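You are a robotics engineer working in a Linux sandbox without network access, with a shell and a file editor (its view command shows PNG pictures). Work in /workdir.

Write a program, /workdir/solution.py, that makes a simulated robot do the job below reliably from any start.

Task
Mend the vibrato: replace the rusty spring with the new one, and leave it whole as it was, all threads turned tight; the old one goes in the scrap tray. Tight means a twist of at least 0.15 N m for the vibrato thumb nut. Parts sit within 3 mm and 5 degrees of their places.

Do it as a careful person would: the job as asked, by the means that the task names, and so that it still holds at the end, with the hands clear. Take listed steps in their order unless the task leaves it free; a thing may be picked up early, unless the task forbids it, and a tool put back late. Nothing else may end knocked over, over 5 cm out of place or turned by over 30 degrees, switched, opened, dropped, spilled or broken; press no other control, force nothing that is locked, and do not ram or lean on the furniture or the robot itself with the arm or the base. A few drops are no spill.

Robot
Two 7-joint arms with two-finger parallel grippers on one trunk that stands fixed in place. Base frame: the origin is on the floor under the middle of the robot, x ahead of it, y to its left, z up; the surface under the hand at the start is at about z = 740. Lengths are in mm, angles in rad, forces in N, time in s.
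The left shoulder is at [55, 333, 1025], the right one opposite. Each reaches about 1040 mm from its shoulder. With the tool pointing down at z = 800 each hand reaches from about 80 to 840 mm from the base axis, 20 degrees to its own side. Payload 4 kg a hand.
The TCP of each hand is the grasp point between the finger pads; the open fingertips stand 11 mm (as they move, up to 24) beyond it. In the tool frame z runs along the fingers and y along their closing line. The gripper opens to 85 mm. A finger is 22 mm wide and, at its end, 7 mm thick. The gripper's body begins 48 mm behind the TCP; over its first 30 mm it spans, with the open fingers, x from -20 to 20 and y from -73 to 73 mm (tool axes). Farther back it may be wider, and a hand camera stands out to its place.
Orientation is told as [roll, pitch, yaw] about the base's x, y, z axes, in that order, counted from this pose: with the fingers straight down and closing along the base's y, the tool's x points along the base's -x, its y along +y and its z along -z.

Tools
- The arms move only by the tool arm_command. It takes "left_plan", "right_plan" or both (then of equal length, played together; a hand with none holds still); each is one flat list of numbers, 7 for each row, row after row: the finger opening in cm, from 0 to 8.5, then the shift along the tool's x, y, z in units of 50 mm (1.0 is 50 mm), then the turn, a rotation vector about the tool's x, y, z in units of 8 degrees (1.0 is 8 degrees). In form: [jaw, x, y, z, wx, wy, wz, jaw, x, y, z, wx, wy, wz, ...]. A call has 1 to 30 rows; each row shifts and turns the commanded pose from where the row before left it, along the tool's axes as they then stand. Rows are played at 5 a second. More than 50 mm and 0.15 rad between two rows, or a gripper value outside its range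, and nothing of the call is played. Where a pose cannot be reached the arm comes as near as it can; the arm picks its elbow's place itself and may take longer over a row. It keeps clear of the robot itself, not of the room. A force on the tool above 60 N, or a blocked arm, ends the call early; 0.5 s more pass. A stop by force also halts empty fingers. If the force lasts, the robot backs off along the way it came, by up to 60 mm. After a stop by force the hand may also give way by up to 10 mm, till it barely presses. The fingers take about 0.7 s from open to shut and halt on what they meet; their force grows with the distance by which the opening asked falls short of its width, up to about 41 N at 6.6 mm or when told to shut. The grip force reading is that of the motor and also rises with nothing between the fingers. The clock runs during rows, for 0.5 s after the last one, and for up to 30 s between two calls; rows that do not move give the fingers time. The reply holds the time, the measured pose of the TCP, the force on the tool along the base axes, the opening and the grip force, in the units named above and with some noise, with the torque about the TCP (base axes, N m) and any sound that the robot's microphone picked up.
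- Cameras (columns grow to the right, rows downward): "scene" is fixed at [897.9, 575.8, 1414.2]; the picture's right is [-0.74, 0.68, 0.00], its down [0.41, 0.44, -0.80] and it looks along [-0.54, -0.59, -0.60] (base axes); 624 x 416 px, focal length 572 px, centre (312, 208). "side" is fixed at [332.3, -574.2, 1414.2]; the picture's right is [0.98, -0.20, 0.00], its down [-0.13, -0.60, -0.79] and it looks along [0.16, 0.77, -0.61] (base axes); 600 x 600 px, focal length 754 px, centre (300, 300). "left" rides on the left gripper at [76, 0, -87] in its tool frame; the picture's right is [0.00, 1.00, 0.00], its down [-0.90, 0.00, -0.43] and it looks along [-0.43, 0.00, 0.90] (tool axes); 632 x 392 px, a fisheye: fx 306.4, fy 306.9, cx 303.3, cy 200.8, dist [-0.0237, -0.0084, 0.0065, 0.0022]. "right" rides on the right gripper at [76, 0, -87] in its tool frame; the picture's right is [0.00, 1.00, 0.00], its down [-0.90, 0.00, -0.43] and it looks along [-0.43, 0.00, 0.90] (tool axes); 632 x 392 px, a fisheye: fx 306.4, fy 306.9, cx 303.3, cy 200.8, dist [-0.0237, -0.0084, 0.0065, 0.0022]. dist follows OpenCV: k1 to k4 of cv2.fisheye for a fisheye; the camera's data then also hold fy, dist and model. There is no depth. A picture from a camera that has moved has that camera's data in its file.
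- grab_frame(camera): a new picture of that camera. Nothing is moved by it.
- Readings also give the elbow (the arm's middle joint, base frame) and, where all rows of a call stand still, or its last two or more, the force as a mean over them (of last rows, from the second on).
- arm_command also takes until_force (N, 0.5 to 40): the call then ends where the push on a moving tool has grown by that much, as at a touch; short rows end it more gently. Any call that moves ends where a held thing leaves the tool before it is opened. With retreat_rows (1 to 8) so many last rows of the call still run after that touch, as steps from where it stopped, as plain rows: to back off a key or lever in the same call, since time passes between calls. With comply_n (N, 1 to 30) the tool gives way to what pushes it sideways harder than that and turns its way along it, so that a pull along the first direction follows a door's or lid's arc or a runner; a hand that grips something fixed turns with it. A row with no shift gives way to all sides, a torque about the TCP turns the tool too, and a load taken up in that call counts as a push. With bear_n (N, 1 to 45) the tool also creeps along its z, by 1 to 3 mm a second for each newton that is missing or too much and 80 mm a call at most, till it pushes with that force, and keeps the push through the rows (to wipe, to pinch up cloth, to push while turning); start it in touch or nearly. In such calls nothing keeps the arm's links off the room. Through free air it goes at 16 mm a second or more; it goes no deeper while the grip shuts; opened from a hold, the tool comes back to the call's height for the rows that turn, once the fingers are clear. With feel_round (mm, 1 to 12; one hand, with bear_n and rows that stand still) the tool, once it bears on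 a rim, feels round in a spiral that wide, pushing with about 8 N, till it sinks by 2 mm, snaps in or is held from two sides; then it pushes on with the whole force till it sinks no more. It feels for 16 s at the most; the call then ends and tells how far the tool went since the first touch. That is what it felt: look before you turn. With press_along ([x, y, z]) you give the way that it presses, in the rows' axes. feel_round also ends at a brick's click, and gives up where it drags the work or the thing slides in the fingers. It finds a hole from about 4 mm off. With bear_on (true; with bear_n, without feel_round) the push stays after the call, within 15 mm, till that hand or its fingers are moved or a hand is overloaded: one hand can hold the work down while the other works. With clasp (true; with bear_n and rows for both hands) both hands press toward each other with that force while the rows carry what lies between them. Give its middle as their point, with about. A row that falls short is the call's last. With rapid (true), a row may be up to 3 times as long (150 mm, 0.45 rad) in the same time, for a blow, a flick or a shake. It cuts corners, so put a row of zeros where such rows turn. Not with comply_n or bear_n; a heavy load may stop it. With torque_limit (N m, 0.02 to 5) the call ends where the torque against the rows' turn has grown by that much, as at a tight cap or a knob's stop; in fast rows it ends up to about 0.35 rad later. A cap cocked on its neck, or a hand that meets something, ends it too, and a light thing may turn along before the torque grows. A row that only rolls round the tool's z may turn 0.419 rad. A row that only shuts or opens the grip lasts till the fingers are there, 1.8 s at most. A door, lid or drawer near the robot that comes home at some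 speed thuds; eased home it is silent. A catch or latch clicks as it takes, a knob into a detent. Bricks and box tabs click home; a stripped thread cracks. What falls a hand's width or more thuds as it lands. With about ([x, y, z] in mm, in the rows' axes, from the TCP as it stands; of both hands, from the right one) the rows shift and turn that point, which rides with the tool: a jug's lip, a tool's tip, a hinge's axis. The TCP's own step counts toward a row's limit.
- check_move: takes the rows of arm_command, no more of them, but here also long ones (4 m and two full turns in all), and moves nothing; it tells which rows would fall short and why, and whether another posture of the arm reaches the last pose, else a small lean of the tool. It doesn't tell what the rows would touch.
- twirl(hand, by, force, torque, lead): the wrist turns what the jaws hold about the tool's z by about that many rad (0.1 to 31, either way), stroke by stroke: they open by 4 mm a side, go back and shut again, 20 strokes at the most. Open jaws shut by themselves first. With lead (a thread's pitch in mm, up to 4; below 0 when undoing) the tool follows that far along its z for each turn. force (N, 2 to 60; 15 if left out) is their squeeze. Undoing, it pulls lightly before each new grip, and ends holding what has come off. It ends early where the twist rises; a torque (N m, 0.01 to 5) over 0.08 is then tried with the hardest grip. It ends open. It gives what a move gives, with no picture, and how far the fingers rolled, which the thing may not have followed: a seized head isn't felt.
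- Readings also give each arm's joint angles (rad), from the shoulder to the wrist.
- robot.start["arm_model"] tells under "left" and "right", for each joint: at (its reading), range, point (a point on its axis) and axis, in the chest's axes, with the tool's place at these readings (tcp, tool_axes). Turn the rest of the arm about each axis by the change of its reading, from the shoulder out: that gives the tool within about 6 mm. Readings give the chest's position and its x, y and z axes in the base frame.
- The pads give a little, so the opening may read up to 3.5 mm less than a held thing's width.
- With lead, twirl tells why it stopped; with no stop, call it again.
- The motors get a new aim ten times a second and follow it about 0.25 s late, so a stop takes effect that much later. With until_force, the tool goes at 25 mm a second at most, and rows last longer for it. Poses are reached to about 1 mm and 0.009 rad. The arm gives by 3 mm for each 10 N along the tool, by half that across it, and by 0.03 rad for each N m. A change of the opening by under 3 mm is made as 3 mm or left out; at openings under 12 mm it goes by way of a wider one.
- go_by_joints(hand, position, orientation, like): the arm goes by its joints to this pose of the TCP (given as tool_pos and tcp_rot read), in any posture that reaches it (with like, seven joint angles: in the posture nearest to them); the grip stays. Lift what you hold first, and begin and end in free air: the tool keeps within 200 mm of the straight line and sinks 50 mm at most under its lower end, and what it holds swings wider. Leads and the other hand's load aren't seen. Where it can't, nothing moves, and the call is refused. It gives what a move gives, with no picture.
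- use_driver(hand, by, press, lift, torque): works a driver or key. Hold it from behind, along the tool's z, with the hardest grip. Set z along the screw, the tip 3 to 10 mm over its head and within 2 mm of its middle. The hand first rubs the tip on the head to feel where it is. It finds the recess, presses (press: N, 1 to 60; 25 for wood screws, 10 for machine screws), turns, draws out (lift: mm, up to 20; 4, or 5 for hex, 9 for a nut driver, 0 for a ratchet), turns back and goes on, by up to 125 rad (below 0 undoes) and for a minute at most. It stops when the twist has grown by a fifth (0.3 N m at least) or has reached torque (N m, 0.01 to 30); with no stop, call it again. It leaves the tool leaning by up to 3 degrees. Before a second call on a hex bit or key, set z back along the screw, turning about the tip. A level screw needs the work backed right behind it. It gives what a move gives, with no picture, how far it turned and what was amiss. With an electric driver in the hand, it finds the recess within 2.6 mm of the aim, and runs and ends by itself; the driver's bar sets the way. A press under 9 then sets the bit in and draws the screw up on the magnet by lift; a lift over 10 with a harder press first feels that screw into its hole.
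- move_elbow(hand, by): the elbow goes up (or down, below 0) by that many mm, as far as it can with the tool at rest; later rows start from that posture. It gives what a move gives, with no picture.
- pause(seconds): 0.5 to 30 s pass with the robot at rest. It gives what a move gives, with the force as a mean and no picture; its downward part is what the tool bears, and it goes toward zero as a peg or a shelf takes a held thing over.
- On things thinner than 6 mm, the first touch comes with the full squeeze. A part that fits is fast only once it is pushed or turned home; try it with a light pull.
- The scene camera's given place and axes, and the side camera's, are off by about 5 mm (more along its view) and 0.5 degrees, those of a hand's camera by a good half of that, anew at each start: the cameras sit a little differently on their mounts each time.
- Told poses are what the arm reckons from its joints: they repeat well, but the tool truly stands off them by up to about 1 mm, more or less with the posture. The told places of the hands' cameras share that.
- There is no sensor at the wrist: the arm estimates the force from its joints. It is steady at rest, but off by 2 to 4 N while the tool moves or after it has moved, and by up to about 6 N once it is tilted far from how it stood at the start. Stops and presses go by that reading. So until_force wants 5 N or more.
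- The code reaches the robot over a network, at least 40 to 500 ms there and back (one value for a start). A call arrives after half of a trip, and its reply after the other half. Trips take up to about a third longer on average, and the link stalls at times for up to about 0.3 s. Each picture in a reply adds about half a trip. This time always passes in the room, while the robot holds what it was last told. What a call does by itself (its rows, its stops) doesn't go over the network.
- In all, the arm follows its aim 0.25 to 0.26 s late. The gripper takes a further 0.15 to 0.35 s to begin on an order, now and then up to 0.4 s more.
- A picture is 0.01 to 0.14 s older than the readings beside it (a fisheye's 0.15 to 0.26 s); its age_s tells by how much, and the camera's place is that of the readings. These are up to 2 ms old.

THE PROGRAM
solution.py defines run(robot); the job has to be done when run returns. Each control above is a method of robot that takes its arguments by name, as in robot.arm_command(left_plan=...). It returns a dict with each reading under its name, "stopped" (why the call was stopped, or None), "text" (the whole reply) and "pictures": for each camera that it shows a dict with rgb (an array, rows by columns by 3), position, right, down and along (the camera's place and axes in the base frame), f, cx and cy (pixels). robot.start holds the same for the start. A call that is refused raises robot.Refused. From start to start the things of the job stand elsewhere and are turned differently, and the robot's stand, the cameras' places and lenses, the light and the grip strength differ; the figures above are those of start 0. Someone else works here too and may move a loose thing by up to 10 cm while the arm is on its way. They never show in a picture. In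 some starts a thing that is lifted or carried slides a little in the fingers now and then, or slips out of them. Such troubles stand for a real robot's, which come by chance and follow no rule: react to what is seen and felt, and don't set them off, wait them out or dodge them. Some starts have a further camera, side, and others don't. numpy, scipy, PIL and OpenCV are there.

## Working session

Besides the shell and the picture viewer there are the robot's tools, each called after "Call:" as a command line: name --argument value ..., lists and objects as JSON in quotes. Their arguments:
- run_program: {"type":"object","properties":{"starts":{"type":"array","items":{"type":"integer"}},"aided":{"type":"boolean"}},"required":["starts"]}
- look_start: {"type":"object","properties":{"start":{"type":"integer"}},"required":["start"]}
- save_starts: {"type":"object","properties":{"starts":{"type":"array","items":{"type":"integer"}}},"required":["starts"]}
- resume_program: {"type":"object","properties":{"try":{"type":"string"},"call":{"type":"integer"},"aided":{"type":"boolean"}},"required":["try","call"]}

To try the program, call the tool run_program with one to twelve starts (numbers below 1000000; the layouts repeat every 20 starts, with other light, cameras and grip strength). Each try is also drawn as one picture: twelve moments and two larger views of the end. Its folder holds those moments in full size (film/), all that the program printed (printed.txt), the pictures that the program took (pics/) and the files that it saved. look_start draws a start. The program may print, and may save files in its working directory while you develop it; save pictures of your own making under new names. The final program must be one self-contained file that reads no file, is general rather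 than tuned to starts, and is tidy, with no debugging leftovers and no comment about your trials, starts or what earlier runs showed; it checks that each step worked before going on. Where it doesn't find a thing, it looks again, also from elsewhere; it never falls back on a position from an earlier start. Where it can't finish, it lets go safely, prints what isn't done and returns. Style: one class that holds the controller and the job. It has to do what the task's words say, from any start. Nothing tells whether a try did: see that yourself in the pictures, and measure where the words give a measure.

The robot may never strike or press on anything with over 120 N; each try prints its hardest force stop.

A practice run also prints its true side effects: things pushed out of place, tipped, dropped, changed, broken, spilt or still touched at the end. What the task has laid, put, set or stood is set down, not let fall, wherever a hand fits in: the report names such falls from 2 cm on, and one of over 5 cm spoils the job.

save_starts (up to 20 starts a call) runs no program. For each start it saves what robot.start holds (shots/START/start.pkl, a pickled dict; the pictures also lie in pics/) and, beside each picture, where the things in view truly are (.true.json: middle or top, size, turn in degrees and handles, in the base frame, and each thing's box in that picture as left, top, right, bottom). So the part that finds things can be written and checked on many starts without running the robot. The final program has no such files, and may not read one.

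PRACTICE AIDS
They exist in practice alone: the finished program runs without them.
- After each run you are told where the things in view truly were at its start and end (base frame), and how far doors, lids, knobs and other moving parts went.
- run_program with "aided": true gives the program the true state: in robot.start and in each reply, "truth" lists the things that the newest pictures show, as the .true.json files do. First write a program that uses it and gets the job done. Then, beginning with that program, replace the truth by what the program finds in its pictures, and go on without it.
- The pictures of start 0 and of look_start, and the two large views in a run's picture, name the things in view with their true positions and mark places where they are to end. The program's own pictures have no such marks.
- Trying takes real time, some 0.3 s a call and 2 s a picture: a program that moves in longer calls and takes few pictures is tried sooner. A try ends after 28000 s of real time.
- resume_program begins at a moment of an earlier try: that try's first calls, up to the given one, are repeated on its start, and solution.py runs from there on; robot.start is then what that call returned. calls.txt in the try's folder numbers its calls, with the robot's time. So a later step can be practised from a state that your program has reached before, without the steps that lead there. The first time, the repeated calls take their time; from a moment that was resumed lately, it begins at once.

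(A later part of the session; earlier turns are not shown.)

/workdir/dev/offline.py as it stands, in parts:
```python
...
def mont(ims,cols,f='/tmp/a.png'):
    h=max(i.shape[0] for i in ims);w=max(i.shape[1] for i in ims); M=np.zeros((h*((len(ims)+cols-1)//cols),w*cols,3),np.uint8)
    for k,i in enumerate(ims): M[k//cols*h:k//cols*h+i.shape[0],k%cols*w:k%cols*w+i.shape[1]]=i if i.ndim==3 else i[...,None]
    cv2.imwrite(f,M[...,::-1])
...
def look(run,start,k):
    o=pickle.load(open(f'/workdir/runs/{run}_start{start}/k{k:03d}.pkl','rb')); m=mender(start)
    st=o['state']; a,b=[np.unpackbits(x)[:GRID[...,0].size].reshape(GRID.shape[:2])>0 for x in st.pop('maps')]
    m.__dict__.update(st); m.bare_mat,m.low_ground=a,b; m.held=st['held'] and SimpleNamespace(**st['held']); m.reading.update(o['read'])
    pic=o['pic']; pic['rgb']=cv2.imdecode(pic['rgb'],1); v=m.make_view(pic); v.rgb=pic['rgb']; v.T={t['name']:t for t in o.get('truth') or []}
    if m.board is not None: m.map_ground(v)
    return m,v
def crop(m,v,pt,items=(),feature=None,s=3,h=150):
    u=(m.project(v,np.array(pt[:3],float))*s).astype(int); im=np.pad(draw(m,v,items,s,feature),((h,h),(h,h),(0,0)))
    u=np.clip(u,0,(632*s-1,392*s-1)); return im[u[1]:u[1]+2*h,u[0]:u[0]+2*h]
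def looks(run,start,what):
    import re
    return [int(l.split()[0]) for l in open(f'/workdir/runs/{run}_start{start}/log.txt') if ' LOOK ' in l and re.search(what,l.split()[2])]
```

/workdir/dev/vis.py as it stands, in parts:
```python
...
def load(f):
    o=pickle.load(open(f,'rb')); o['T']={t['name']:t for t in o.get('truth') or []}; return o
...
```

```bash
cd /workdir; grep -n '!!' runs/012_start{2,5,11,12,1,6,10}/log.txt | cut -c1-140; grep -h inhand runs/012_start*/log.txt | sort | awk '{print}' | cut -c6-80
```

```text
runs/012_start2/log.txt:135:!! InterruptedError bring the right hand did not get where it was sent
runs/012_start2/log.txt:138:!! InterruptedError bring the right hand did not get where it was sent
runs/012_start2/log.txt:141:!! InterruptedError bring the right hand did not get where it was sent
runs/012_start2/log.txt:144:!! InterruptedError bring the right hand did not get where it was sent
runs/012_start2/log.txt:147:!! InterruptedError bring the right hand did not get where it was sent
runs/012_start2/log.txt:150:!! InterruptedError bring the right hand did not get where it was sent
runs/012_start2/log.txt:153:!! InterruptedError bring the right hand did not get where it was sent
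runs/012_start2/log.txt:156:!! InterruptedError bring the right hand did not get where it was sent
runs/012_start2/log.txt:157:!! RuntimeError insist too many tries went wrong
runs/012_start2/log.txt:174:!! RuntimeError insist too many tries went wrong
runs/012_start5/log.txt:113:!! RuntimeError free_spot there is no free place for the handle
runs/012_start5/log.txt:114:!! RuntimeError free_spot there is no free place for the handle
runs/012_start11/log.txt:242:!! InterruptedError bring the part would not go home
runs/012_start11/log.txt:399:!! RuntimeError bring the handle is nowhere to be seen
runs/012_start12/log.txt:124:!! InterruptedError bring the handle slipped out of the fingers
runs/012_start12/log.txt:279:!! InterruptedError bring the new spring is not where it was a moment ago
runs/012_start12/log.txt:332:!! InterruptedError bring the part would not go home
inhand cap [ 0.24 -0.04  0.34] tilt 1
inhand cap [ 0.34 -0.9   0.25] tilt 1
inhand cap [ 1.33 -0.11  0.14] tilt 0
inhand cap [ 1.47 -0.01 -0.05] tilt 0
inhand cap [-0.16 -0.44  0.44] tilt 1
inhand cap [-0.22 -0.3   1.24] tilt 1
inhand cap [-0.36 -0.9   0.24] tilt 1
inhand cap [-0.58  0.84  0.64] tilt 1
inhand cap [-0.9   0.56  0.54] tilt 1
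inhand cap [-0.98  0.93  1.14] tilt 1
inhand handle [ 0.28  0.03 -0.53] tilt 0
inhand handle [ 0.39  0.37 -0.08] tilt 0
inhand handle [ 0.53 -0.08 -0.63] tilt 0
inhand handle [-0.12  0.16 -0.56] tilt 0
inhand handle [-0.18 -0.13 -0.26] tilt 0
inhand handle [-0.33  0.95 -0.26] tilt 0
inhand handle [-0.43  0.35 -0.36] tilt 0
inhand handle [-0.62 -0.13 -0.29] tilt 0
inhand new [ 0.06  0.9  -0.46] tilt 0
inhand new [ 0.3  -0.44  0.44] tilt 0
inhand new [ 0.96 -0.15  0.24] tilt 0
inhand new [ 0.96 -0.35  0.34] tilt 0
inhand new [-0.02 -0.44 -0.36] tilt 1
inhand new [-0.07 -0.16  0.34] tilt 0
inhand new [-0.13  0.2   0.25] tilt 180
inhand new [-0.13 -0.22  0.55] tilt 180
inhand new [-0.22  0.26 -0.06] tilt 0
inhand new [-0.23  0.27  0.04] tilt 0
inhand new [-0.32 -0.24 -0.46] tilt 1
inhand new [-0.32 -0.46  0.54] tilt 0
inhand new [-0.52 -0.34 -0.26] tilt 0
inhand new [-0.53 -0.7  -0.66] tilt 0
inhand new [-0.64  0.34 -0.36] tilt 0
inhand new [-0.65 -0.06 -0.06] tilt 0
inhand new [-0.73  0.05 -0.26] tilt 0
inhand new [-0.77  0.6   0.24] tilt 0
inhand new [-0.92  0.06 -0.16] tilt 0
inhand new [-0.95 -0.28  0.04] tilt 0
inhand new [-1.   -0.03  0.13] tilt 0
inhand new [-1.01 -0.56 -0.76] tilt 0
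inhand new [-1.08 -0.51  0.64] tilt 0
inhand new [-1.12  0.26 -0.26] tilt 0
inhand new [-1.17 -0.43 -0.17] tilt 0
inhand new [-1.2  -1.21 -0.36] tilt 0
inhand new [-2.17 -0.52 -0.46] tilt 0
inhand new [-2.21  0.05 -0.16] tilt 0
inhand new [-2.48  0.29  0.14] tilt 180
inhand new [-2.57 -0.11  0.14] tilt 180
inhand nut [ 0.3  -0.09 -0.15] tilt 1
inhand nut [ 0.5  -0.86 -0.76] tilt 1
inhand nut [ 0.7   0.34 -0.56] tilt 0
inhand nut [ 1.28 -0.82 -0.05] tilt 0
inhand nut [-0.1   0.59  0.55] tilt 0
inhand nut [-0.8   0.54 -0.06] tilt 0
inhand nut [-1.77  0.33 -0.16] tilt 0
inhand nut [0.7  0.39 0.34] tilt 0
inhand old [ 0.21  0.21 -0.36] tilt 0
inhand old [ 0.22 -0.44 -0.06] tilt 0
inhand old [ 0.85 -0.24 -0.06] tilt 0
inhand old [ 1.05  0.3  -0.36] tilt 0
inhand old [ 1.09  0.09 -0.15] tilt 0
inhand old [-0.14  0.29  0.74] tilt 0
inhand old [-0.26 -1.   -0.46] tilt 1
inhand old [-0.36  0.92  0.14] tilt 0
inhand old [-0.41  0.62 -0.66] tilt 0
inhand old [-0.41 -0.33  0.05] tilt 1
inhand old [-0.45  0.14 -0.26] tilt 0
inhand old [-0.47  0.21 -0.36] tilt 1
inhand old [-0.52  0.27 -0.76] tilt 0
inhand old [-0.58 -0.44 -0.56] tilt 0
inhand old [-0.99  0.    0.43] tilt 0
inhand old [-1.05 -0.26 -0.16] tilt 1
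inhand old [-1.35  0.31  0.84] tilt 0
inhand old [-1.44 -0.78  0.34] tilt 0
inhand old [-1.68 -0.11  0.73] tilt 0
inhand old [0.44 0.5  0.34] tilt 0
```

```bash
cd /workdir; for s in 2 4 8; do echo == $s; n=$(grep -n '!!' runs/012_start$s/log.txt | head -1 | cut -d: -f1); sed -n "$((n-9)),$((n+10))p" runs/012_start$s/log.txt | cut -c1-250; done; sed -n 100,116p runs/012_start5/log.txt | cut -c1-250
```

```text
== 2
98 LOOK look<check_vibrato<hover_over_stud new[576, -90, 766] y-92 t0 cap[520, 156, 818] y-90 t1 handle[519, 204, 823] y-89 t1 nut[452, 160, 759] y-158 t0 old[520, 156, 802] y-90 t0 vib[546, 161, 793] y-90 t0 tray[451, -50, 766] y-90 t0
   > fit [520.4 158.0 753.4 | 89.9 0.0 0.0] 0.94 mount [0.7 1.7 2.8 | -0.1 0.0 -0.0]
99 t243 lower<take_off<get_hold_of r arm [520.9 191.9 846.0 | 90.2 0.0 0.2] F [0.4, -1.2, 1.4] w 29.6 q7 -2.423    
   > lower goal [520.5 193.0 846.4 | -270.1 0.0 0.0] touch None
100 t244 close_on<take_off<get_hold_of r arm [520.8 192.2 846.8 | 90.2 -0.1 0.2] F [0.3, -1.1, 1.5] w 14.8 q7 -2.423    
   > close_on True [-34.23   0.   -22.37]
101 t246 lift_off_stud<take_off<get_hold_of r arm [520.7 193.0 867.0 | 90.2 -0.1 0.2] F [-0.8, -1.5, -1.9] w 14.8 q7 -2.423    
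   > free_spot [404.0 263.2 778.7 | 89.9 0.0 0.0]
102 t248 travel<set_down<park r arm [519.8 191.1 957.8 | 89.7 -0.3 -0.1] F [0.6, -0.9, -1.2] w 14.8 q7 -2.421  SHORT  
!! InterruptedError bring the right hand did not get where it was sent
   > free_spot [404.0 263.2 778.7 | 89.9 0.0 0.0]
103 t250 travel<set_down<park r arm [518.6 190.9 965.5 | 89.7 -0.4 -0.3] F [0.7, -0.8, -0.4] w 14.8 q7 -2.421  SHORT  
!! InterruptedError bring the right hand did not get where it was sent
   > free_spot [404.0 263.2 778.7 | 89.9 0.0 0.0]
104 t252 travel<set_down<park r arm [518.0 189.7 972.8 | 89.7 -0.6 -0.5] F [0.2, -1.1, -0.8] w 14.8 q7 -2.421  SHORT  
!! InterruptedError bring the right hand did not get where it was sent
   > free_spot [404.0 263.2 778.7 | 89.9 0.0 0.0]
105 t253 travel<set_down<park r arm [517.4 188.4 980.1 | 89.7 -0.8 -0.7] F [0.4, -0.3, -0.7] w 14.8 q7 -2.421  SHORT  
!! InterruptedError bring the right hand did not get where it was sent
   > free_spot [404.0 263.2 778.7 | 89.9 0.0 0.0]
== 4
   > fit [420.1 106.5 753.1 | 89.2 0.0 0.0] 0.95 mount [1.0 -3.5 -6.1 | -0.2 0.2 0.2]
98 t204 lower<take_off<get_hold_of r arm [419.5 139.8 870.6 | 89.2 -0.2 -0.1] F [-1.4, -1.8, -0.2] w 29.7 q7 3.058  SHORT  
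99 t210 lower<take_off<get_hold_of r arm [419.3 141.7 845.3 | 89.2 0.0 -0.1] F [0.4, -1.0, 0.7] w 29.7 q7 3.054    
   > lower goal [420.6 141.5 846.1 | 89.2 0.0 0.0] touch None
100 t211 close_on<take_off<get_hold_of r arm [419.7 142.1 845.6 | 89.2 -0.1 -0.1] F [-0.7, -3.1, 1.0] w 14.9 q7 3.056    
   > close_on True [-35.64  -0.   -21.47]
101 t213 lift_off_stud<take_off<get_hold_of r arm [419.6 142.1 865.4 | 89.2 0.0 -0.1] F [-0.3, -1.9, -2.1] w 14.9 q7 3.06    
   > free_spot [308.0 200.6 777.5 | 89.2 0.0 0.0]
102 t214 travel<set_down<park r arm [420.8 140.3 876.2 | 88.7 0.0 -0.1] F [-0.5, -1.6, -0.9] w 14.9 q7 3.058  SHORT  
!! InterruptedError bring the right hand did not get where it was sent
   > free_spot [308.0 208.6 777.5 | 89.2 0.0 0.0]
103 t215 travel<set_down<park r arm [420.1 139.5 889.2 | 88.3 0.2 0.3] F [-0.1, -2.0, -1.1] w 14.9 q7 3.061  SHORT  
!! InterruptedError bring the right hand did not get where it was sent
   > free_spot [388.6 -24.0 777.5 | 359.2 0.0 0.0]
104 t218 travel<set_down<park r arm [389.5 -24.3 889.3 | -0.9 -0.3 0.0] F [-0.5, -0.7, -1.5] w 14.9 q7 1.354    
105 t219 travel<set_down<park r arm [389.4 -24.8 788.9 | -0.8 -0.2 0.0] F [-0.7, -1.9, 0.4] w 14.9 q7 1.295    
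106 t222 lower<set_down<park r arm [389.9 -24.0 778.1 | -0.8 -0.6 -0.1] F [-0.2, -0.6, -0.8] w 14.9 q7 1.285 STOP stopped in row 8 (right hand): the force on the tool changed by as much as was asked; the commanded pose now l   
   > lower goal [388.6 -24.0 759.5 | -0.8 0.0 0.0] touch 778.1
107 t223 let_go<set_down<park r arm [389.9 -23.9 778.1 | -0.8 -0.6 -0.1] F [-0.1, -0.7, -0.8] w 27.5 q7 1.285    
108 t224 set_down<park<_run_code r arm [389.8 -23.9 813.9 | -0.8 -0.2 0.2] F [-0.3, -1.5, 0.1] w 27.5 q7 1.314    
== 8
94 LOOK look<check_vibrato<hover_over_stud new[533, -232, 766] y174 t0 cap[421, 4, 818] y-90 t1 handle[421, 52, 823] y-89 t1 nut[356, 7, 759] y113 t0 old[421, 4, 802] y-90 t0 vib[447, 9, 793] y-90 t0 tray[426, -168, 766] y-178 t0
   > fit [422.1 4.7 752.8 | 90.2 0.0 0.0] 0.95 mount [-0.0 -0.2 1.6 | 0.2 -0.1 0.1]
95 t196 lower<take_off<get_hold_of r arm [422.3 39.1 845.7 | 90.1 0.3 0.0] F [0.0, -0.6, 0.6] w 28.9 q7 3.049    
   > lower goal [422.0 39.7 845.8 | 90.2 0.0 0.0] touch None
96 t198 close_on<take_off<get_hold_of r arm [421.9 39.3 845.8 | 90.0 0.2 0.1] F [0.0, -0.2, 0.2] w 14.8 q7 3.049    
   > close_on True [-34.55  -0.   -22.14]
97 t199 lift_off_stud<take_off<get_hold_of r arm [422.3 39.1 866.3 | 90.0 0.2 0.0] F [-0.8, 0.1, -1.3] w 14.8 q7 3.06    
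   > free_spot [308.0 103.5 777.9 | 90.2 0.0 0.0]
98 t201 travel<set_down<park r arm [420.1 38.8 1014.4 | 89.8 -0.1 -0.1] F [0.9, -0.1, -1.3] w 14.8 q7 3.06  SHORT  
!! InterruptedError bring the right hand did not get where it was sent
   > free_spot [308.0 103.5 777.9 | 90.2 0.0 0.0]
99 t202 travel<set_down<park r arm [418.9 38.9 1022.2 | 89.8 -0.1 -0.2] F [-0.2, -1.6, -0.9] w 14.8 q7 3.065  SHORT  
!! InterruptedError bring the right hand did not get where it was sent
   > free_spot [308.0 103.5 777.9 | 90.2 0.0 0.0]
100 t203 travel<set_down<park r arm [416.7 38.5 1033.1 | 89.3 -0.2 -0.7] F [-0.8, -0.5, -0.3] w 14.8 q7 3.06  SHORT  
!! InterruptedError bring the right hand did not get where it was sent
   > free_spot [308.0 103.5 777.9 | 90.2 0.0 0.0]
101 t204 travel<set_down<park r arm [416.1 37.8 1040.5 | 88.8 -0.7 -0.5] F [0.5, 0.6, -0.9] w 14.8 q7 3.06  SHORT  
!! InterruptedError bring the right hand did not get where it was sent
   > free_spot [308.0 103.5 777.9 | 90.2 0.0 0.0]
   > lower goal [309.2 8.0 761.4 | -0.2 0.0 0.0] touch 779.6
78 t178 let_go<set_down<park r arm [308.8 8.3 779.6 | -0.3 0.2 -0.3] F [0.3, 0.8, 1.1] w 34.6 q7 1.223    
79 t179 set_down<park<_run_code r arm [308.8 8.8 814.6 | -0.3 0.0 0.0] F [-0.1, -0.4, -0.4] w 34.6 q7 1.271    
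   > insist DONE ['wrapped', 'thumb nut', 'park']
80 t181 travel<hover_over_stud<take_off r arm [308.1 8.5 872.7 | -0.3 0.0 -0.1] F [1.2, 1.0, -0.7] w 34.6 q7 1.347    
81 t184 travel<hover_over_stud<take_off r arm [371.7 39.7 872.0 | 89.7 0.1 0.1] F [0.8, -1.0, -0.8] w 28.5 q7 2.937    
82 LOOK look<check_vibrato<hover_over_stud new[541, -177, 753] y118 t0 cap[369, 5, 818] y-90 t0 handle[369, 53, 824] y-90 t0 nut[307, 8, 759] y-68 t0 old[369, 5, 802] y-90 t0 vib[394, 11, 793] y-90 t0 tray[301, -200, 766] y-90 t0
   > fit [369.6 4.6 753.9 | 90.1 0.0 0.0] 0.95 mount [0.3 -1.8 -1.5 | 0.2 -0.3 0.4]
83 t187 lower<take_off<get_hold_of r arm [369.8 39.9 846.4 | 90.1 0.2 0.2] F [0.1, 0.4, 0.3] w 28.5 q7 2.922    
   > lower goal [369.5 39.6 846.9 | 90.1 0.0 0.0] touch None
84 t188 close_on<take_off<get_hold_of r arm [369.8 40.0 846.8 | 90.1 0.1 0.1] F [0.0, 0.4, 0.5] w 14.8 q7 2.922    
   > close_on True [-35.35   0.   -22.01]
85 t190 lift_off_stud<take_off<get_hold_of r arm [369.6 39.7 867.5 | 90.1 0.1 0.1] F [-0.6, -1.3, -2.0] w 14.8 q7 2.937    
!! RuntimeError free_spot there is no free place for the handle
!! RuntimeError free_spot there is no free place for the handle
86 t192 let_go<withdraw<_run_code r arm [369.4 39.7 867.1 | 90.1 0.2 0.1] F [-0.5, -1.3, -1.4] w 27.7 q7 2.937    
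87 t194 withdraw<_run_code<_run_module_as_main r arm [369.4 40.4 924.5 | 90.1 0.1 0.1] F [2.1, -0.6, -0.5] w 27.7 q7 2.983    
```

```bash
cd /workdir/dev; cat > t13.py <<'E'
import pickle,glob,numpy as np
from offline import looks
np.set_printoptions(precision=2,suppress=True,linewidth=170)
for s in range(1,13):
    st=pickle.load(open(f'/workdir/shots/{s}/start.pkl','rb'))
    print(s,'start',np.array(st['right_joint angles']),st['right_tool_pos'],st['right_elbow'])
    ks=looks('012',s,'check_vibrato')
    for k in ks[:1]+ks[2:3]+ks[-2:-1]:
        r=pickle.load(open(f'/workdir/runs/012_start{s}/k{k:03d}.pkl','rb'))['read']
        print('   ',k,np.array(r['right_joint angles']),np.array(r['right_tool_pos']).round(),round(np.degrees(r['right_tcp_rot'][2])),np.array(r['right_elbow']).round())
print({k:np.array(v) for k,v in st['arm_model']['right'].items()})
E
python t13.py
```

```text
1 start [-0.37  0.61 -1.09  1.47  0.54  1.4   2.4 ] [501.1, -209.1, 1012.2] [276.1, -423.3, 1373.8]
    21 [ 1.    0.55  0.26  1.74 -0.17  0.87 -2.24] [370.   5. 871.] 90 [ 184. -147. 1383.]
    95 [ 0.2   1.2  -1.56  1.61  1.2   1.55  2.91] [370.  41. 872.] 90 [ 445. -263. 1183.]
    216 [ 0.12  1.   -1.34  1.7   1.01  1.31  1.65] [372.   6. 873.] 11 [ 408. -297. 1259.]
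2 start [-0.03  0.36 -0.7   1.5   0.23  1.36  2.46] [438.0, -139.9, 1046.7] [204.0, -340.9, 1419.9]
    30 [ 0.92  1.04  0.35  0.74 -0.3   1.4  -2.26] [520. 157. 871.] 90 [ 285.  -44. 1236.]
    98 [ 0.83  1.14 -0.04  0.49  0.04  1.51 -2.42] [521. 192. 872.] 90 [ 321.  -50. 1200.]
    36 [ 0.93  1.04  0.37  0.74 -0.32  1.4  -2.35] [520. 157. 872.] 85 [ 284.  -42. 1235.]
3 start [ 0.13  0.61 -0.58  1.24  0.32  1.39  2.46] [532.8, -106.9, 1008.1] [295.8, -307.1, 1371.9]
    30 [ 1.34  0.77  0.68  1.46 -0.51  1.1  -2.12] [369. 107. 871.] 90 [ 135.  -45. 1325.]
    103 [ 0.46  1.17 -1.37  1.29  1.12  1.5   3.03] [370. 141. 871.] 90 [ 410. -170. 1196.]
    176 [ 0.94  0.68 -0.02  1.42  0.02  1.04 -2.54] [370. 107. 881.] 90 [ 222. -119. 1351.]
4 start [ 0.2   0.43 -0.53  1.43  0.22  1.34  2.4 ] [450.8, -89.2, 1028.3] [230.0, -300.9, 1408.9]
    30 [ 1.21  0.82  0.63  1.33 -0.49  1.16 -2.1 ] [420. 106. 870.] 90 [ 177.  -44. 1310.]
    97 [ 0.48  1.51 -1.98  1.17  1.68  1.96  3.06] [420. 140. 871.] 89 [ 439. -149. 1054.]
    122 [ 0.35  1.35 -1.68  1.29  1.4   1.74  3.04] [420. 106. 871.] 89 [ 449. -201. 1122.]
5 start [-0.63  0.54 -1.26  1.51  0.52  1.47  2.5 ] [472.2, -269.7, 1049.9] [225.1, -460.9, 1388.8]
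    21 [ 0.98  0.55  0.24  1.74 -0.16  0.87 -2.25] [371.   4. 871.] 90 [ 187. -150. 1384.]
    82 [ 0.2   1.16 -1.5   1.61  1.16  1.5   2.94] [372.  40. 872.] 90 [ 438. -267. 1200.]
    27 [ 1.    0.55  0.27  1.74 -0.18  0.87 -2.33] [371.   4. 871.] 84 [ 184. -147. 1383.]
6 start [-0.04  0.33 -0.69  1.49  0.21  1.4   2.49] [435.0, -149.7, 1061.3] [193.1, -343.1, 1424.1]
    30 [ 1.04  0.86  0.48  1.17 -0.38  1.2  -2.14] [471. 105. 871.] 90 [ 227.  -56. 1297.]
    104 [ 0.79  0.9  -0.15  1.03  0.13  1.22 -2.5 ] [470. 141. 872.] 90 [ 296. -101. 1287.]
    221 [ 0.39  1.09 -1.13  1.13  0.95  1.42  2.01] [469. 108. 873.] 13 [ 407. -198. 1224.]
7 start [-0.33  0.52 -0.95  1.42  0.42  1.41  2.52] [498.7, -216.0, 1036.9] [250.0, -403.0, 1393.0]
    30 [ 1.09  0.71  0.47  1.48 -0.34  1.04 -2.13] [421.  55. 871.] 89 [ 193.  -88. 1343.]
    110 [ 0.3   1.27 -1.56  1.33  1.28  1.63  3.06] [421.  89. 871.] 89 [ 446. -223. 1154.]
    201 [ 0.6   0.7  -0.37  1.45  0.27  1.04 -2.6 ] [421.  54. 881.] 90 [ 287. -183. 1347.]
8 start [-0.35  0.31 -1.    1.47  0.26  1.5   2.5 ] [420.0, -186.5, 1098.9] [171.8, -380.0, 1427.2]
    21 [ 0.99  0.63  0.39  1.62 -0.28  0.95 -2.08] [420.   5. 870.] 90 [ 201. -125. 1364.]
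    94 [ 0.18  1.23 -1.54  1.48  1.22  1.58  3.06] [421.  40. 871.] 90 [ 450. -272. 1173.]
    121 [ 0.09  1.28 -1.65  1.57  1.28  1.64  3.03] [422.   6. 870.] 91 [ 461. -305. 1150.]
9 start [-0.73  0.6  -1.44  1.52  0.59  1.54  2.44] [462.7, -285.2, 1059.6] [226.1, -493.1, 1375.2]
    21 [ 0.74  0.55  0.11  1.73 -0.07  0.87 -2.18] [420. -44. 871.] 90 [ 226. -185. 1383.]
    88 [ 0.05  1.19 -1.54  1.61  1.18  1.52  3.06] [420.  -8. 871.] 90 [ 448. -322. 1189.]
    111 [-0.03  1.18 -1.57  1.69  1.19  1.52  3.06] [420. -42. 871.] 90 [ 446. -354. 1190.]
10 start [-0.19  0.51 -0.81  1.36  0.37  1.42  2.53] [508.6, -191.5, 1038.7] [257.0, -375.2, 1393.9]
    30 [ 1.15  0.63  0.4   1.61 -0.28  0.96 -2.22] [370.  55. 870.] 90 [ 169. -104. 1362.]
    97 [ 0.33  1.17 -1.45  1.46  1.16  1.51  2.96] [370.  91. 871.] 90 [ 428. -217. 1195.]
    209 [ 0.24  1.08 -1.39  1.57  1.07  1.41  2.  ] [370.  56. 874.] 33 [ 420. -251. 1227.]
11 start [-0.43  0.42 -0.9   1.48  0.33  1.4   2.66] [479.3, -255.8, 1049.7] [208.0, -406.0, 1410.9]
    30 [ 1.01  0.63  0.41  1.63 -0.29  0.95 -2.07] [419.   4. 870.] 90 [ 197. -122. 1364.]
    97 [ 0.17  1.21 -1.53  1.49  1.21  1.56  3.06] [420.  39. 871.] 90 [ 448. -274. 1179.]
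    188 [ 0.5   0.63 -0.38  1.6   0.26  0.97 -2.52] [419.   2. 880.] 91 [ 277. -217. 1367.]
12 start [-0.54  0.52 -1.19  1.43  0.48  1.51  2.51] [481.5, -252.3, 1066.1] [232.0, -442.8, 1392.1]
    21 [ 0.92  0.62  0.27  1.62 -0.19  0.94 -2.15] [419.   6. 871.] 90 [ 212. -138. 1367.]
    88 [ 0.18  1.21 -1.51  1.49  1.2   1.55  3.06] [419.  41. 871.] 90 [ 447. -272. 1181.]
    316 [ 0.14  0.94 -1.17  1.58  0.9   1.24  1.85] [418.   6. 872.] 11 [ 394. -293. 1278.]
{'at': array([-0.54,  0.52, -1.19,  1.43,  0.49,  1.51,  2.51]), 'range': array([[-3.05,  3.05],
       [-2.2 ,  2.2 ],
       [-3.05,  3.05],
       [ 0.03,  2.53],
       [-3.05,  3.05],
       [-2.04,  2.04],
       [-3.05,  3.05]]), 'point': array([[  60. , -330. , -128.4],
       [  57.2, -334.6,    0. ],
       [ 144.4, -394. ,  182.2],
       [ 231.6, -443.2,  367.3],
       [ 396. , -315.3,  357.3],
       [ 481.1, -252.6,  350.7],
       [ 481.2, -252.4,  183.3]]), 'axis': array([[ 0.  ,  0.  ,  1.  ],
       [ 0.51,  0.86,  0.  ],
       [-0.43,  0.26, -0.87],
       [-0.5 ,  0.73,  0.46],
       [-0.8 , -0.59,  0.06],
       [-0.59,  0.81, -0.  ],
       [-0.  ,  0.  ,  1.  ]]), 'slides': array([False, False, False, False, False, False, False]), 'tcp': array([ 481.4, -252.4,   41.2]), 'tool_axes': array([[-1., -0., -0.],
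       [-0.,  1., -0.],
       [ 0., -0., -1.]])}
```

```bash
cd /workdir; for s in 7 11 12; do echo == $s; n=$(grep -n 'would not go' runs/012_start$s/log.txt | head -1 | cut -d: -f1); sed -n "$((n-48)),$((n))p" runs/012_start$s/log.txt | grep -v -E 'travel|> lower|free_spot|set_down' | sed -E 's/STOP.*/STOP/; s/<_run_code//g; s/(handle|nut|old|tray|cap)\[[^]]*\] y\S+ t\S+//g; s/ mount.*//' | cut -c1-170; done
```

```text
== 7
   > plan_grasp [464.7 -186.4 785.9 | 179.6 0.0 0.0] cost -6.0 jaw 38 yaw 0.00 pitch 0.00
157 LOOK look<pick_up<fetch new[464, -185, 766] y-146 t0      vib[446, 60, 793] y-90 t0
   > fit_resting new spring [464.7 -186.4 766.3 | 0.0 0.0 0.0] -> [464.1 -186.1 766.3 | 0.0 0.0 0.0] 1.00
158 t302 pick_up<fetch<get_hold_of r arm [464.0 -185.6 808.4 | 179.6 0.0 0.0] F [1.1, 0.0, -0.1] w 38.0 q7 -1.0    
159 t304 lower<pick_up<fetch r arm [464.5 -185.8 786.0 | 179.5 0.0 0.0] F [0.6, 1.2, 0.1] w 38.0 q7 -1.045    
160 t306 close_on<pick_up<fetch r arm [464.7 -185.8 786.4 | 179.5 0.1 0.0] F [1.3, 1.4, 1.3] w 24.1 q7 -1.045    
   > close_on True [  0.67   0.   -20.14]
161 t307 pick_up<fetch<get_hold_of r arm [464.6 -186.2 797.8 | 179.5 0.0 -0.1] F [0.7, 0.7, -1.2] w 24.1 q7 -1.025    
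162 LOOK look<check_grasp<put_on new[464, -186, 778] y-146 t0      vib[446, 60, 793] y-90 t0
   > inhand new [-0.07 -0.16  0.34] tilt 0
   > fit_resting new spring [463.9 -186.2 777.7 | 179.5 0.0 -0.1] -> [463.8 -186.2 777.7 | 179.5 0.0 0.0] 0.86
165 LOOK look<check_vibrato<hover_over_stud new[420, 53, 861] y125 t0     vib[446, 60, 793] y-90 t0 
   > inhand new [-0.77  0.6   0.24] tilt 0
   > fit [421.0 53.5 753.3 | 89.7 0.0 0.0] 0.96
166 t313 put_on<_run_module_as_main r arm [421.1 52.3 869.2 | 89.6 0.0 0.1] F [-0.8, -0.3, -0.2] w 24.1 q7 -2.628    
167 t320 lower<put_on r arm [420.7 53.2 826.4 | 89.6 0.1 0.0] F [0.0, -1.2, 3.3] w 24.1 q7 -2.662    
168 t321 lower<put_on r arm [420.9 53.7 825.9 | 89.6 0.0 0.1] F [-0.8, 1.1, 2.1] w 24.1 q7 -2.658 STOP
169 t323 lower<put_on r arm [420.8 53.3 825.9 | 89.6 0.0 0.1] F [-0.4, -0.2, 1.6] w 24.1 q7 -2.658 STOP
170 t324 put_on<_run_module_as_main r arm [421.2 54.8 828.9 | 89.6 0.0 0.0] F [0.0, 0.5, -0.8] w 24.1 q7 -2.656    
171 t325 lower<put_on r arm [420.8 54.7 825.5 | 89.6 0.0 0.1] F [-0.1, 0.3, 0.1] w 24.1 q7 -2.656 STOP
172 t327 lower<put_on r arm [420.9 54.8 825.5 | 89.6 0.0 0.0] F [-0.1, 0.2, 0.8] w 24.1 q7 -2.656 STOP
173 t328 put_on<_run_module_as_main r arm [420.8 51.6 829.0 | 89.6 0.0 0.0] F [0.5, 0.0, -0.4] w 24.1 q7 -2.651    
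174 t330 lower<put_on r arm [420.8 52.5 825.9 | 89.6 -0.2 -0.2] F [-0.3, -0.3, -0.4] w 23.2 q7 -2.653 STOP
175 t332 lower<put_on r arm [420.9 52.3 825.9 | 90.1 0.1 0.1] F [-0.5, -0.7, 1.0] w 23.2 q7 -2.642 STOP
176 t332 put_on<_run_module_as_main r arm [419.7 52.6 829.5 | 90.1 0.1 0.1] F [0.2, -0.1, -1.0] w 23.2 q7 -2.642    
177 t334 lower<put_on r arm [419.8 53.1 825.7 | 90.1 0.1 0.1] F [-0.4, 0.9, 0.8] w 23.2 q7 -2.642 STOP
178 t336 lower<put_on r arm [419.7 53.2 825.7 | 90.1 0.1 0.1] F [0.3, 0.5, 1.1] w 23.2 q7 -2.641 STOP
179 t337 put_on<_run_module_as_main r arm [422.3 53.4 829.0 | 90.1 0.1 0.1] F [0.3, -0.9, -1.3] w 23.2 q7 -2.635    
180 t339 lower<put_on r arm [422.3 53.5 826.3 | 90.1 0.1 0.1] F [0.1, 1.1, 1.2] w 23.2 q7 -2.635 STOP
181 t340 lower<put_on r arm [422.2 53.6 826.3 | 90.1 0.1 0.1] F [-0.1, 0.6, 1.2] w 23.2 q7 -2.634 STOP
182 t344 lift_off_stud<put_on r arm [420.8 53.0 874.5 | 90.1 0.0 0.1] F [0.0, 0.8, -1.0] w 23.2 q7 -2.606    
!! InterruptedError bring the part would not go home
== 11
   > plan_grasp [555.2 -58.6 785.6 | 120.4 0.0 0.0] cost -5.9 jaw 38 yaw 0.00 pitch 0.00
144 LOOK look<pick_up<fetch new[556, -58, 766] y-179 t0     vib[445, 9, 793] y-90 t0 
   > fit_resting new spring [555.2 -58.6 766.0 | 0.0 0.0 0.0] -> [555.6 -58.2 766.0 | 0.0 0.0 0.0] 0.85
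145 t273 pick_up<fetch<get_hold_of r arm [555.7 -57.8 808.3 | 120.6 0.0 0.0] F [0.4, -0.6, 0.9] w 37.6 q7 -1.876    
146 t276 lower<pick_up<fetch r arm [555.4 -58.5 785.6 | 120.6 0.0 0.0] F [1.2, -0.8, 1.8] w 37.6 q7 -1.885    
147 t278 close_on<pick_up<fetch r arm [555.4 -58.5 785.6 | 120.6 0.0 0.0] F [1.1, -1.0, 1.9] w 23.9 q7 -1.883    
   > close_on True [  0.16  -0.   -19.64]
148 t278 pick_up<fetch<get_hold_of r arm [556.2 -57.8 797.6 | 120.6 0.0 0.0] F [0.2, -1.0, 0.2] w 23.9 q7 -1.876    
149 LOOK look<check_grasp<put_on new[556, -58, 778] y-179 t0     vib[445, 9, 793] y-90 t0 
   > inhand new [-0.23  0.27  0.04] tilt 0
   > fit_resting new spring [556.1 -57.7 778.0 | 120.6 0.0 0.0] -> [556.3 -57.9 778.0 | 120.6 0.0 0.0] 1.00
152 LOOK look<check_vibrato<hover_over_stud new[419, 2, 862] y164 t0     vib[445, 9, 793] y-90 t0 
   > inhand new [ 0.3  -0.44  0.44] tilt 0
   > fit [418.7 2.3 753.0 | 90.5 0.0 0.0] 0.98
153 t284 put_on<_run_module_as_main r arm [418.9 1.9 869.7 | 90.7 -0.1 0.2] F [-0.3, -0.9, 2.3] w 23.1 q7 -2.56    
154 t290 lower<put_on r arm [418.7 2.5 825.3 | 90.8 -0.1 0.2] F [0.1, -1.7, 3.6] w 23.1 q7 -2.59    
155 t292 lower<put_on r arm [418.6 2.5 825.3 | 90.7 -0.1 0.2] F [0.4, -1.9, 1.6] w 23.1 q7 -2.59 STOP
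156 t293 lower<put_on r arm [418.6 2.5 825.3 | 90.7 -0.1 0.1] F [0.6, -2.0, 1.4] w 23.1 q7 -2.588 STOP
157 t294 put_on<_run_module_as_main r arm [418.7 4.2 829.1 | 90.8 -0.2 0.1] F [-0.2, -1.5, 0.4] w 23.1 q7 -2.587    
158 t296 lower<put_on r arm [418.4 3.6 825.5 | 90.7 -0.1 0.2] F [0.5, -1.5, 0.6] w 23.1 q7 -2.587 STOP
159 t298 lower<put_on r arm [418.4 3.6 825.5 | 90.7 -0.1 0.1] F [0.6, -1.2, 0.3] w 23.1 q7 -2.587 STOP
160 t298 put_on<_run_module_as_main r arm [419.1 0.4 828.1 | 90.7 -0.2 0.1] F [0.1, -0.6, 0.0] w 23.1 q7 -2.58    
161 t300 lower<put_on r arm [418.6 1.0 825.7 | 90.8 -0.1 0.2] F [-0.4, -0.7, 1.3] w 23.1 q7 -2.58 STOP
162 t302 lower<put_on r arm [418.6 0.9 825.7 | 90.7 -0.1 0.2] F [-0.3, -0.8, 1.0] w 23.1 q7 -2.58 STOP
163 t302 put_on<_run_module_as_main r arm [417.2 2.2 828.1 | 90.7 -0.1 0.1] F [0.6, -1.0, 0.6] w 23.1 q7 -2.581    
164 t304 lower<put_on r arm [417.4 2.4 825.6 | 90.7 -0.1 0.1] F [0.1, -0.7, 1.8] w 23.1 q7 -2.581 STOP
165 t306 lower<put_on r arm [417.4 2.5 825.6 | 90.7 -0.1 0.1] F [0.2, -0.8, 1.6] w 23.1 q7 -2.58 STOP
166 t306 put_on<_run_module_as_main r arm [419.7 2.1 828.1 | 90.7 -0.2 0.1] F [-0.3, -0.1, 0.5] w 23.1 q7 -2.574    
167 t308 lower<put_on r arm [419.8 2.2 825.6 | 90.8 -0.1 0.2] F [-0.2, -0.4, 1.9] w 23.1 q7 -2.574 STOP
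168 t310 lower<put_on r arm [419.7 2.2 825.6 | 90.7 -0.1 0.2] F [-0.1, -0.3, 2.0] w 23.1 q7 -2.573 STOP
169 t313 lift_off_stud<put_on r arm [418.8 2.3 874.0 | 90.7 -0.2 0.1] F [0.2, -0.5, -0.5] w 23.1 q7 -2.538    
!! InterruptedError bring the part would not go home
== 12
   > plan_grasp [572.6 -103.0 785.7 | 180.0 0.0 0.0] cost -6.0 jaw 38 yaw 0.00 pitch 0.00
205 LOOK look<pick_up<fetch new[573, -104, 766] y-144 t0     vib[445, 11, 793] y-90 t0 
   > fit_resting new spring [572.6 -103.0 766.1 | 0.0 0.0 0.0] -> [571.4 -104.0 766.1 | 0.0 0.0 0.0] 0.67
206 t372 pick_up<fetch<get_hold_of r arm [571.7 -104.0 809.3 | -179.8 -0.1 -0.2] F [-0.4, 0.7, 2.6] w 37.6 q7 -0.656    
207 t375 lower<pick_up<fetch r arm [571.6 -103.7 785.8 | -179.8 -0.2 -0.1] F [0.4, 0.4, 3.5] w 37.6 q7 -0.663    
208 t377 close_on<pick_up<fetch r arm [571.6 -103.6 786.1 | -179.8 -0.1 -0.1] F [0.5, 0.4, 3.4] w 24.0 q7 -0.665    
   > close_on True [  0.17   0.   -20.04]
209 t378 pick_up<fetch<get_hold_of r arm [571.0 -104.0 798.2 | -179.8 -0.1 -0.1] F [-0.1, 0.6, -1.1] w 24.0 q7 -0.658    
210 LOOK look<check_grasp<put_on new[573, -104, 778] y-144 t0     vib[445, 11, 793] y-90 t0 
   > inhand new [-2.21  0.05 -0.16] tilt 0
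   > fit_resting new spring [570.8 -104.0 778.2 | -179.8 -0.1 -0.1] -> [570.1 -104.0 778.2 | -179.8 -0.1 0.0] 0.71
213 LOOK look<check_vibrato<hover_over_stud new[418, 4, 861] y126 t0     vib[445, 11, 793] y-90 t0 
   > inhand new [-2.17 -0.52 -0.46] tilt 0
   > fit [417.7 6.5 753.1 | 90.0 0.0 0.0] 0.97
214 t385 put_on<_run_module_as_main r arm [417.5 5.8 870.3 | 90.0 0.0 0.1] F [-1.5, 0.3, 2.9] w 24.0 q7 -2.328    
215 t391 lower<put_on r arm [417.4 6.4 825.9 | 90.0 0.0 0.1] F [-0.5, 0.8, 3.4] w 24.0 q7 -2.325    
216 t393 lower<put_on r arm [417.3 6.4 825.9 | 90.0 0.0 0.1] F [-0.7, 0.5, 3.2] w 24.0 q7 -2.325 STOP
217 t394 lower<put_on r arm [417.3 6.4 825.9 | 90.0 0.0 0.1] F [-0.7, 0.6, 3.3] w 24.0 q7 -2.323 STOP
218 t395 put_on<_run_module_as_main r arm [417.3 7.6 829.1 | 90.0 0.0 0.1] F [-0.6, 0.2, 0.2] w 24.0 q7 -2.325    
219 t397 lower<put_on r arm [417.3 7.5 825.9 | 90.0 0.0 0.1] F [-0.9, 0.0, 2.3] w 24.0 q7 -2.325 STOP
220 t399 lower<put_on r arm [417.2 7.5 825.9 | 90.0 0.0 0.1] F [-0.9, 0.0, 2.3] w 24.0 q7 -2.323 STOP
221 t400 put_on<_run_module_as_main r arm [417.8 5.0 829.3 | 89.9 0.0 0.1] F [-1.3, 0.7, 0.2] w 24.0 q7 -2.318    
222 t401 lower<put_on r arm [417.5 5.2 825.9 | 90.0 0.0 0.1] F [-2.1, 0.4, 1.9] w 24.0 q7 -2.318 STOP
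223 t403 lower<put_on r arm [417.5 5.2 825.9 | 90.0 0.0 0.1] F [-2.0, 0.3, 1.8] w 24.0 q7 -2.318 STOP
224 t404 put_on<_run_module_as_main r arm [415.5 6.5 829.3 | 90.0 0.0 0.1] F [-1.2, -0.6, 0.0] w 24.0 q7 -2.323    
225 t405 lower<put_on r arm [415.7 6.9 825.9 | 90.0 0.0 0.1] F [-2.1, -0.2, 2.6] w 24.0 q7 -2.321 STOP
226 t407 lower<put_on r arm [415.7 7.0 825.9 | 90.0 0.0 0.1] F [-2.1, -0.3, 2.5] w 24.0 q7 -2.321 STOP
227 t408 put_on<_run_module_as_main r arm [418.9 6.3 829.1 | 90.0 0.0 0.1] F [-2.5, 0.4, 0.7] w 24.0 q7 -2.316    
228 t410 lower<put_on r arm [418.9 6.5 825.9 | 90.0 0.0 0.1] F [-1.8, 0.4, 3.0] w 23.6 q7 -2.314 STOP
229 t412 lower<put_on r arm [419.0 6.6 825.9 | 90.0 0.0 0.1] F [-1.7, 0.2, 2.9] w 23.6 q7 -2.314 STOP
230 t415 lift_off_stud<put_on r arm [417.9 6.8 873.8 | 90.0 0.0 0.1] F [-0.2, 0.6, -0.1] w 23.6 q7 -2.313    
!! InterruptedError bring the part would not go home
```

```bash
cd /workdir/dev; cat > t14.py <<'E'
from offline import *
ims=[]
c=[]
for s in range(1,13):
    for k in looks('012',s,'.'):
        o=pickle.load(open(f'/workdir/runs/012_start{s}/k{k:03d}.pkl','rb')); st=o['state']
        if st['site'] is None or st['stack']: continue
        eye=np.array(o['pic']['position']); d=st['site'][:3]+(0,0,38)-eye
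        cosang=d@np.array(o['pic']['along'])/np.linalg.norm(d)
        if cosang>0.7: c.append((np.linalg.norm(d),s,k,st['held'] and st['held']['name']))
c.sort(); print(c[:40])
sel=[x for x in c if x[3]][:4]+[x for x in c if not x[3]][:8]
for d,s,k,h in sel:
    m,v=look('012',s,k); v.hidden[:]=False
    ims.append(crop(m,v,m.site[:3]+(0,0,42),s=4,h=150))
mont(ims,4)
E
python t14.py; cd ..; for s in 1 3 4 6 7 8 9 10 11 12; do echo == $s; awk '/DONE.*rusty/{f=1} f&&/inhand new/{print} f&&/lower<put_on/{print $1,$6,$7,$8,$14,$15,$16} /DONE.*new spring/{exit}' runs/012_start$s/log.txt | tail -9; done
```

```text
[(np.float64(94.47521933605127), 10, 149, 'new spring'), (np.float64(116.59427916446161), 10, 144, None), (np.float64(158.1735672652385), 1, 128, 'rusty spring'), (np.float64(174.7182485365404), 12, 184, None), (np.float64(176.6357866349832), 10, 141, None), (np.float64(183.33966597084728), 11, 185, 'new spring'), (np.float64(185.04724029761982), 12, 168, None), (np.float64(190.89626016112024), 4, 154, 'new spring'), (np.float64(191.1373611106494), 12, 249, 'new spring'), (np.float64(191.33602453409492), 3, 212, 'new spring'), (np.float64(191.3786066391757), 10, 152, 'new spring'), (np.float64(191.6307330946486), 9, 143, 'new spring'), (np.float64(191.9568138119585), 1, 150, 'new spring'), (np.float64(192.02412895952094), 6, 149, None), (np.float64(192.12331404158752), 3, 176, 'new spring'), (np.float64(192.22177828843084), 6, 166, 'new spring'), (np.float64(192.25038947334005), 7, 237, 'new spring'), (np.float64(192.58547130769978), 11, 188, 'new spring'), (np.float64(192.61266842413738), 8, 161, 'new spring'), (np.float64(192.65319144327336), 12, 213, 'new spring'), (np.float64(192.6539647474417), 7, 201, 'new spring'), (np.float64(192.8307165223254), 7, 165, 'new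 spring'), (np.float64(193.32132889123693), 11, 152, 'new spring'), (np.float64(196.2355557196152), 11, 180, None), (np.float64(197.67745408527935), 12, 182, None), (np.float64(216.40295852279192), 3, 209, 'new spring'), (np.float64(216.7067073722497), 7, 198, 'new spring'), (np.float64(217.6100739807682), 11, 177, None), (np.float64(219.97962623982215), 7, 234, 'new spring'), (np.float64(227.16471728020178), 3, 204, None), (np.float64(227.91770158708925), 12, 246, 'new spring'), (np.float64(228.37274780167786), 7, 193, None), (np.float64(229.0721338017828), 1, 147, 'new spring'), (np.float64(231.25463821491772), 7, 229, None), (np.float64(234.8421289369732), 6, 147, None), (np.float64(236.4008116070677), 11, 149, 'new spring'), (np.float64(239.0088722568577), 7, 190, None), (np.float64(239.19562712070828), 12, 241, None), (np.float64(239.82445279892187), 1, 142, None), (np.float64(241.8100239194652), 3, 201, None)]
== 1
   > inhand new [-0.53 -0.7  -0.66] tilt 0
152 [372.4 5.7 826.1 [0.0, 1.0, 3.4]
153 [372.3 5.6 826.0 [0.1, 0.7, 2.0]
154 [372.3 5.7 826.0 [0.5, 0.7, 1.6]
156 [372.1 7.0 826.0 [1.7, 0.7, 0.5]
157 [372.1 7.1 826.0 [1.9, 1.4, 0.7]
159 [372.5 4.3 826.0 [1.9, 1.2, 0.1]
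160 [372.4 4.3 826.0 [1.7, 1.3, -0.1]
162 [370.7 5.8 822.0 [2.2, 1.2, 1.1]
== 3
189 [368.6 107.3 826.1 [0.2, -0.2, 2.5]
191 [370.8 107.3 826.1 [-0.7, 0.4, 2.7]
192 [370.7 107.2 826.1 [-0.9, 0.4, 2.7]
   > inhand new [-2.57 -0.11  0.14] tilt 180
   > inhand new [-2.48  0.29  0.14] tilt 180
214 [370.3 107.5 825.7 [-0.2, 0.7, 3.6]
215 [369.5 107.5 825.3 [-1.1, 0.5, 2.7]
216 [369.7 107.7 825.3 [-0.7, 0.6, 2.2]
218 [369.8 108.6 821.6 [-1.2, 0.0, 2.7]
== 4
   > inhand new [-1.17 -0.43 -0.17] tilt 0
156 [421.0 106.2 825.4 [0.2, -0.4, 3.4]
157 [420.9 105.9 825.4 [0.6, -1.9, 2.3]
158 [421.0 106.2 825.4 [1.4, -2.2, 1.3]
160 [420.8 107.8 825.3 [0.5, -2.6, 1.6]
161 [420.4 107.7 825.3 [0.3, -3.1, 2.3]
163 [420.6 105.3 825.4 [-1.0, -2.5, 1.6]
164 [420.6 105.5 825.4 [-0.1, -2.6, 2.7]
166 [419.4 106.1 821.4 [0.7, -1.1, 1.2]
== 6
   > inhand new [-1.2  -1.21 -0.36] tilt 0
   > inhand new [-0.65 -0.06 -0.06] tilt 0
168 [469.7 106.6 825.2 [0.1, -2.2, 2.9]
169 [470.0 107.0 822.5 [0.2, -1.0, 3.6]
== 7
214 [419.9 54.4 825.4 [0.7, 0.4, 1.6]
216 [422.4 54.3 825.6 [0.0, 0.5, 1.3]
217 [422.4 54.3 825.7 [0.5, 0.7, 0.9]
   > inhand new [-0.22  0.26 -0.06] tilt 0
   > inhand new [-0.52 -0.34 -0.26] tilt 0
239 [420.3 54.0 825.9 [-0.3, 0.0, 3.4]
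240 [420.1 54.1 825.3 [0.0, -0.2, 0.2]
241 [420.2 54.2 825.3 [-0.3, 0.3, 0.7]
243 [420.7 54.7 822.2 [-0.4, 0.2, 1.5]
== 8
   > inhand new [-0.32 -0.46  0.54] tilt 0
163 [422.5 4.3 826.0 [-0.7, -0.9, 2.9]
164 [422.4 4.2 826.1 [-0.5, -0.8, 0.6]
165 [422.4 4.3 826.0 [-0.1, -0.3, 0.2]
167 [422.4 5.6 826.2 [-0.1, 0.1, -0.7]
168 [422.5 5.7 826.2 [-0.6, 0.1, -1.3]
170 [422.5 2.1 826.1 [-0.2, 0.5, -0.1]
171 [422.5 2.1 826.1 [-0.3, 0.4, -0.2]
173 [420.5 4.1 822.1 [-0.1, 1.5, 0.3]
== 9
   > inhand new [-1.08 -0.51  0.64] tilt 0
   > inhand new [-0.64  0.34 -0.36] tilt 0
145 [420.0 -42.4 823.9 [-0.8, 0.6, 0.9]
146 [420.3 -42.3 821.8 [-0.6, 0.4, 1.7]
== 10
   > inhand new [-0.73  0.05 -0.26] tilt 0
   > inhand new [-0.95 -0.28  0.04] tilt 0
154 [369.3 56.0 823.8 [-1.5, 1.8, -0.6]
155 [369.2 55.9 821.8 [-0.5, 0.5, 0.3]
== 11
162 [418.6 0.9 825.7 [-0.3, -0.8, 1.0]
164 [417.4 2.4 825.6 [0.1, -0.7, 1.8]
165 [417.4 2.5 825.6 [0.2, -0.8, 1.6]
167 [419.8 2.2 825.6 [-0.2, -0.4, 1.9]
168 [419.7 2.2 825.6 [-0.1, -0.3, 2.0]
   > inhand new [ 0.96 -0.35  0.34] tilt 0
   > inhand new [ 0.96 -0.15  0.24] tilt 0
190 [419.6 2.1 824.6 [-0.2, -0.2, 0.3]
191 [419.5 1.9 821.7 [0.2, -0.7, 2.3]
== 12
251 [418.1 6.7 825.4 [-2.0, 1.2, 4.8]
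252 [417.9 6.5 825.4 [-2.3, 0.7, 4.5]
254 [417.9 8.2 825.5 [-1.1, -1.3, 3.5]
255 [417.9 8.2 825.5 [-1.0, -1.1, 3.5]
257 [417.3 5.3 825.6 [-1.2, -0.4, 3.0]
258 [417.3 5.3 825.6 [-1.2, -0.4, 2.8]
260 [416.3 6.2 825.6 [-1.0, -0.6, 3.0]
261 [416.3 6.3 825.6 [-1.0, -0.4, 2.9]
263 [418.1 6.5 821.5 [-0.1, -0.2, 3.4]
```

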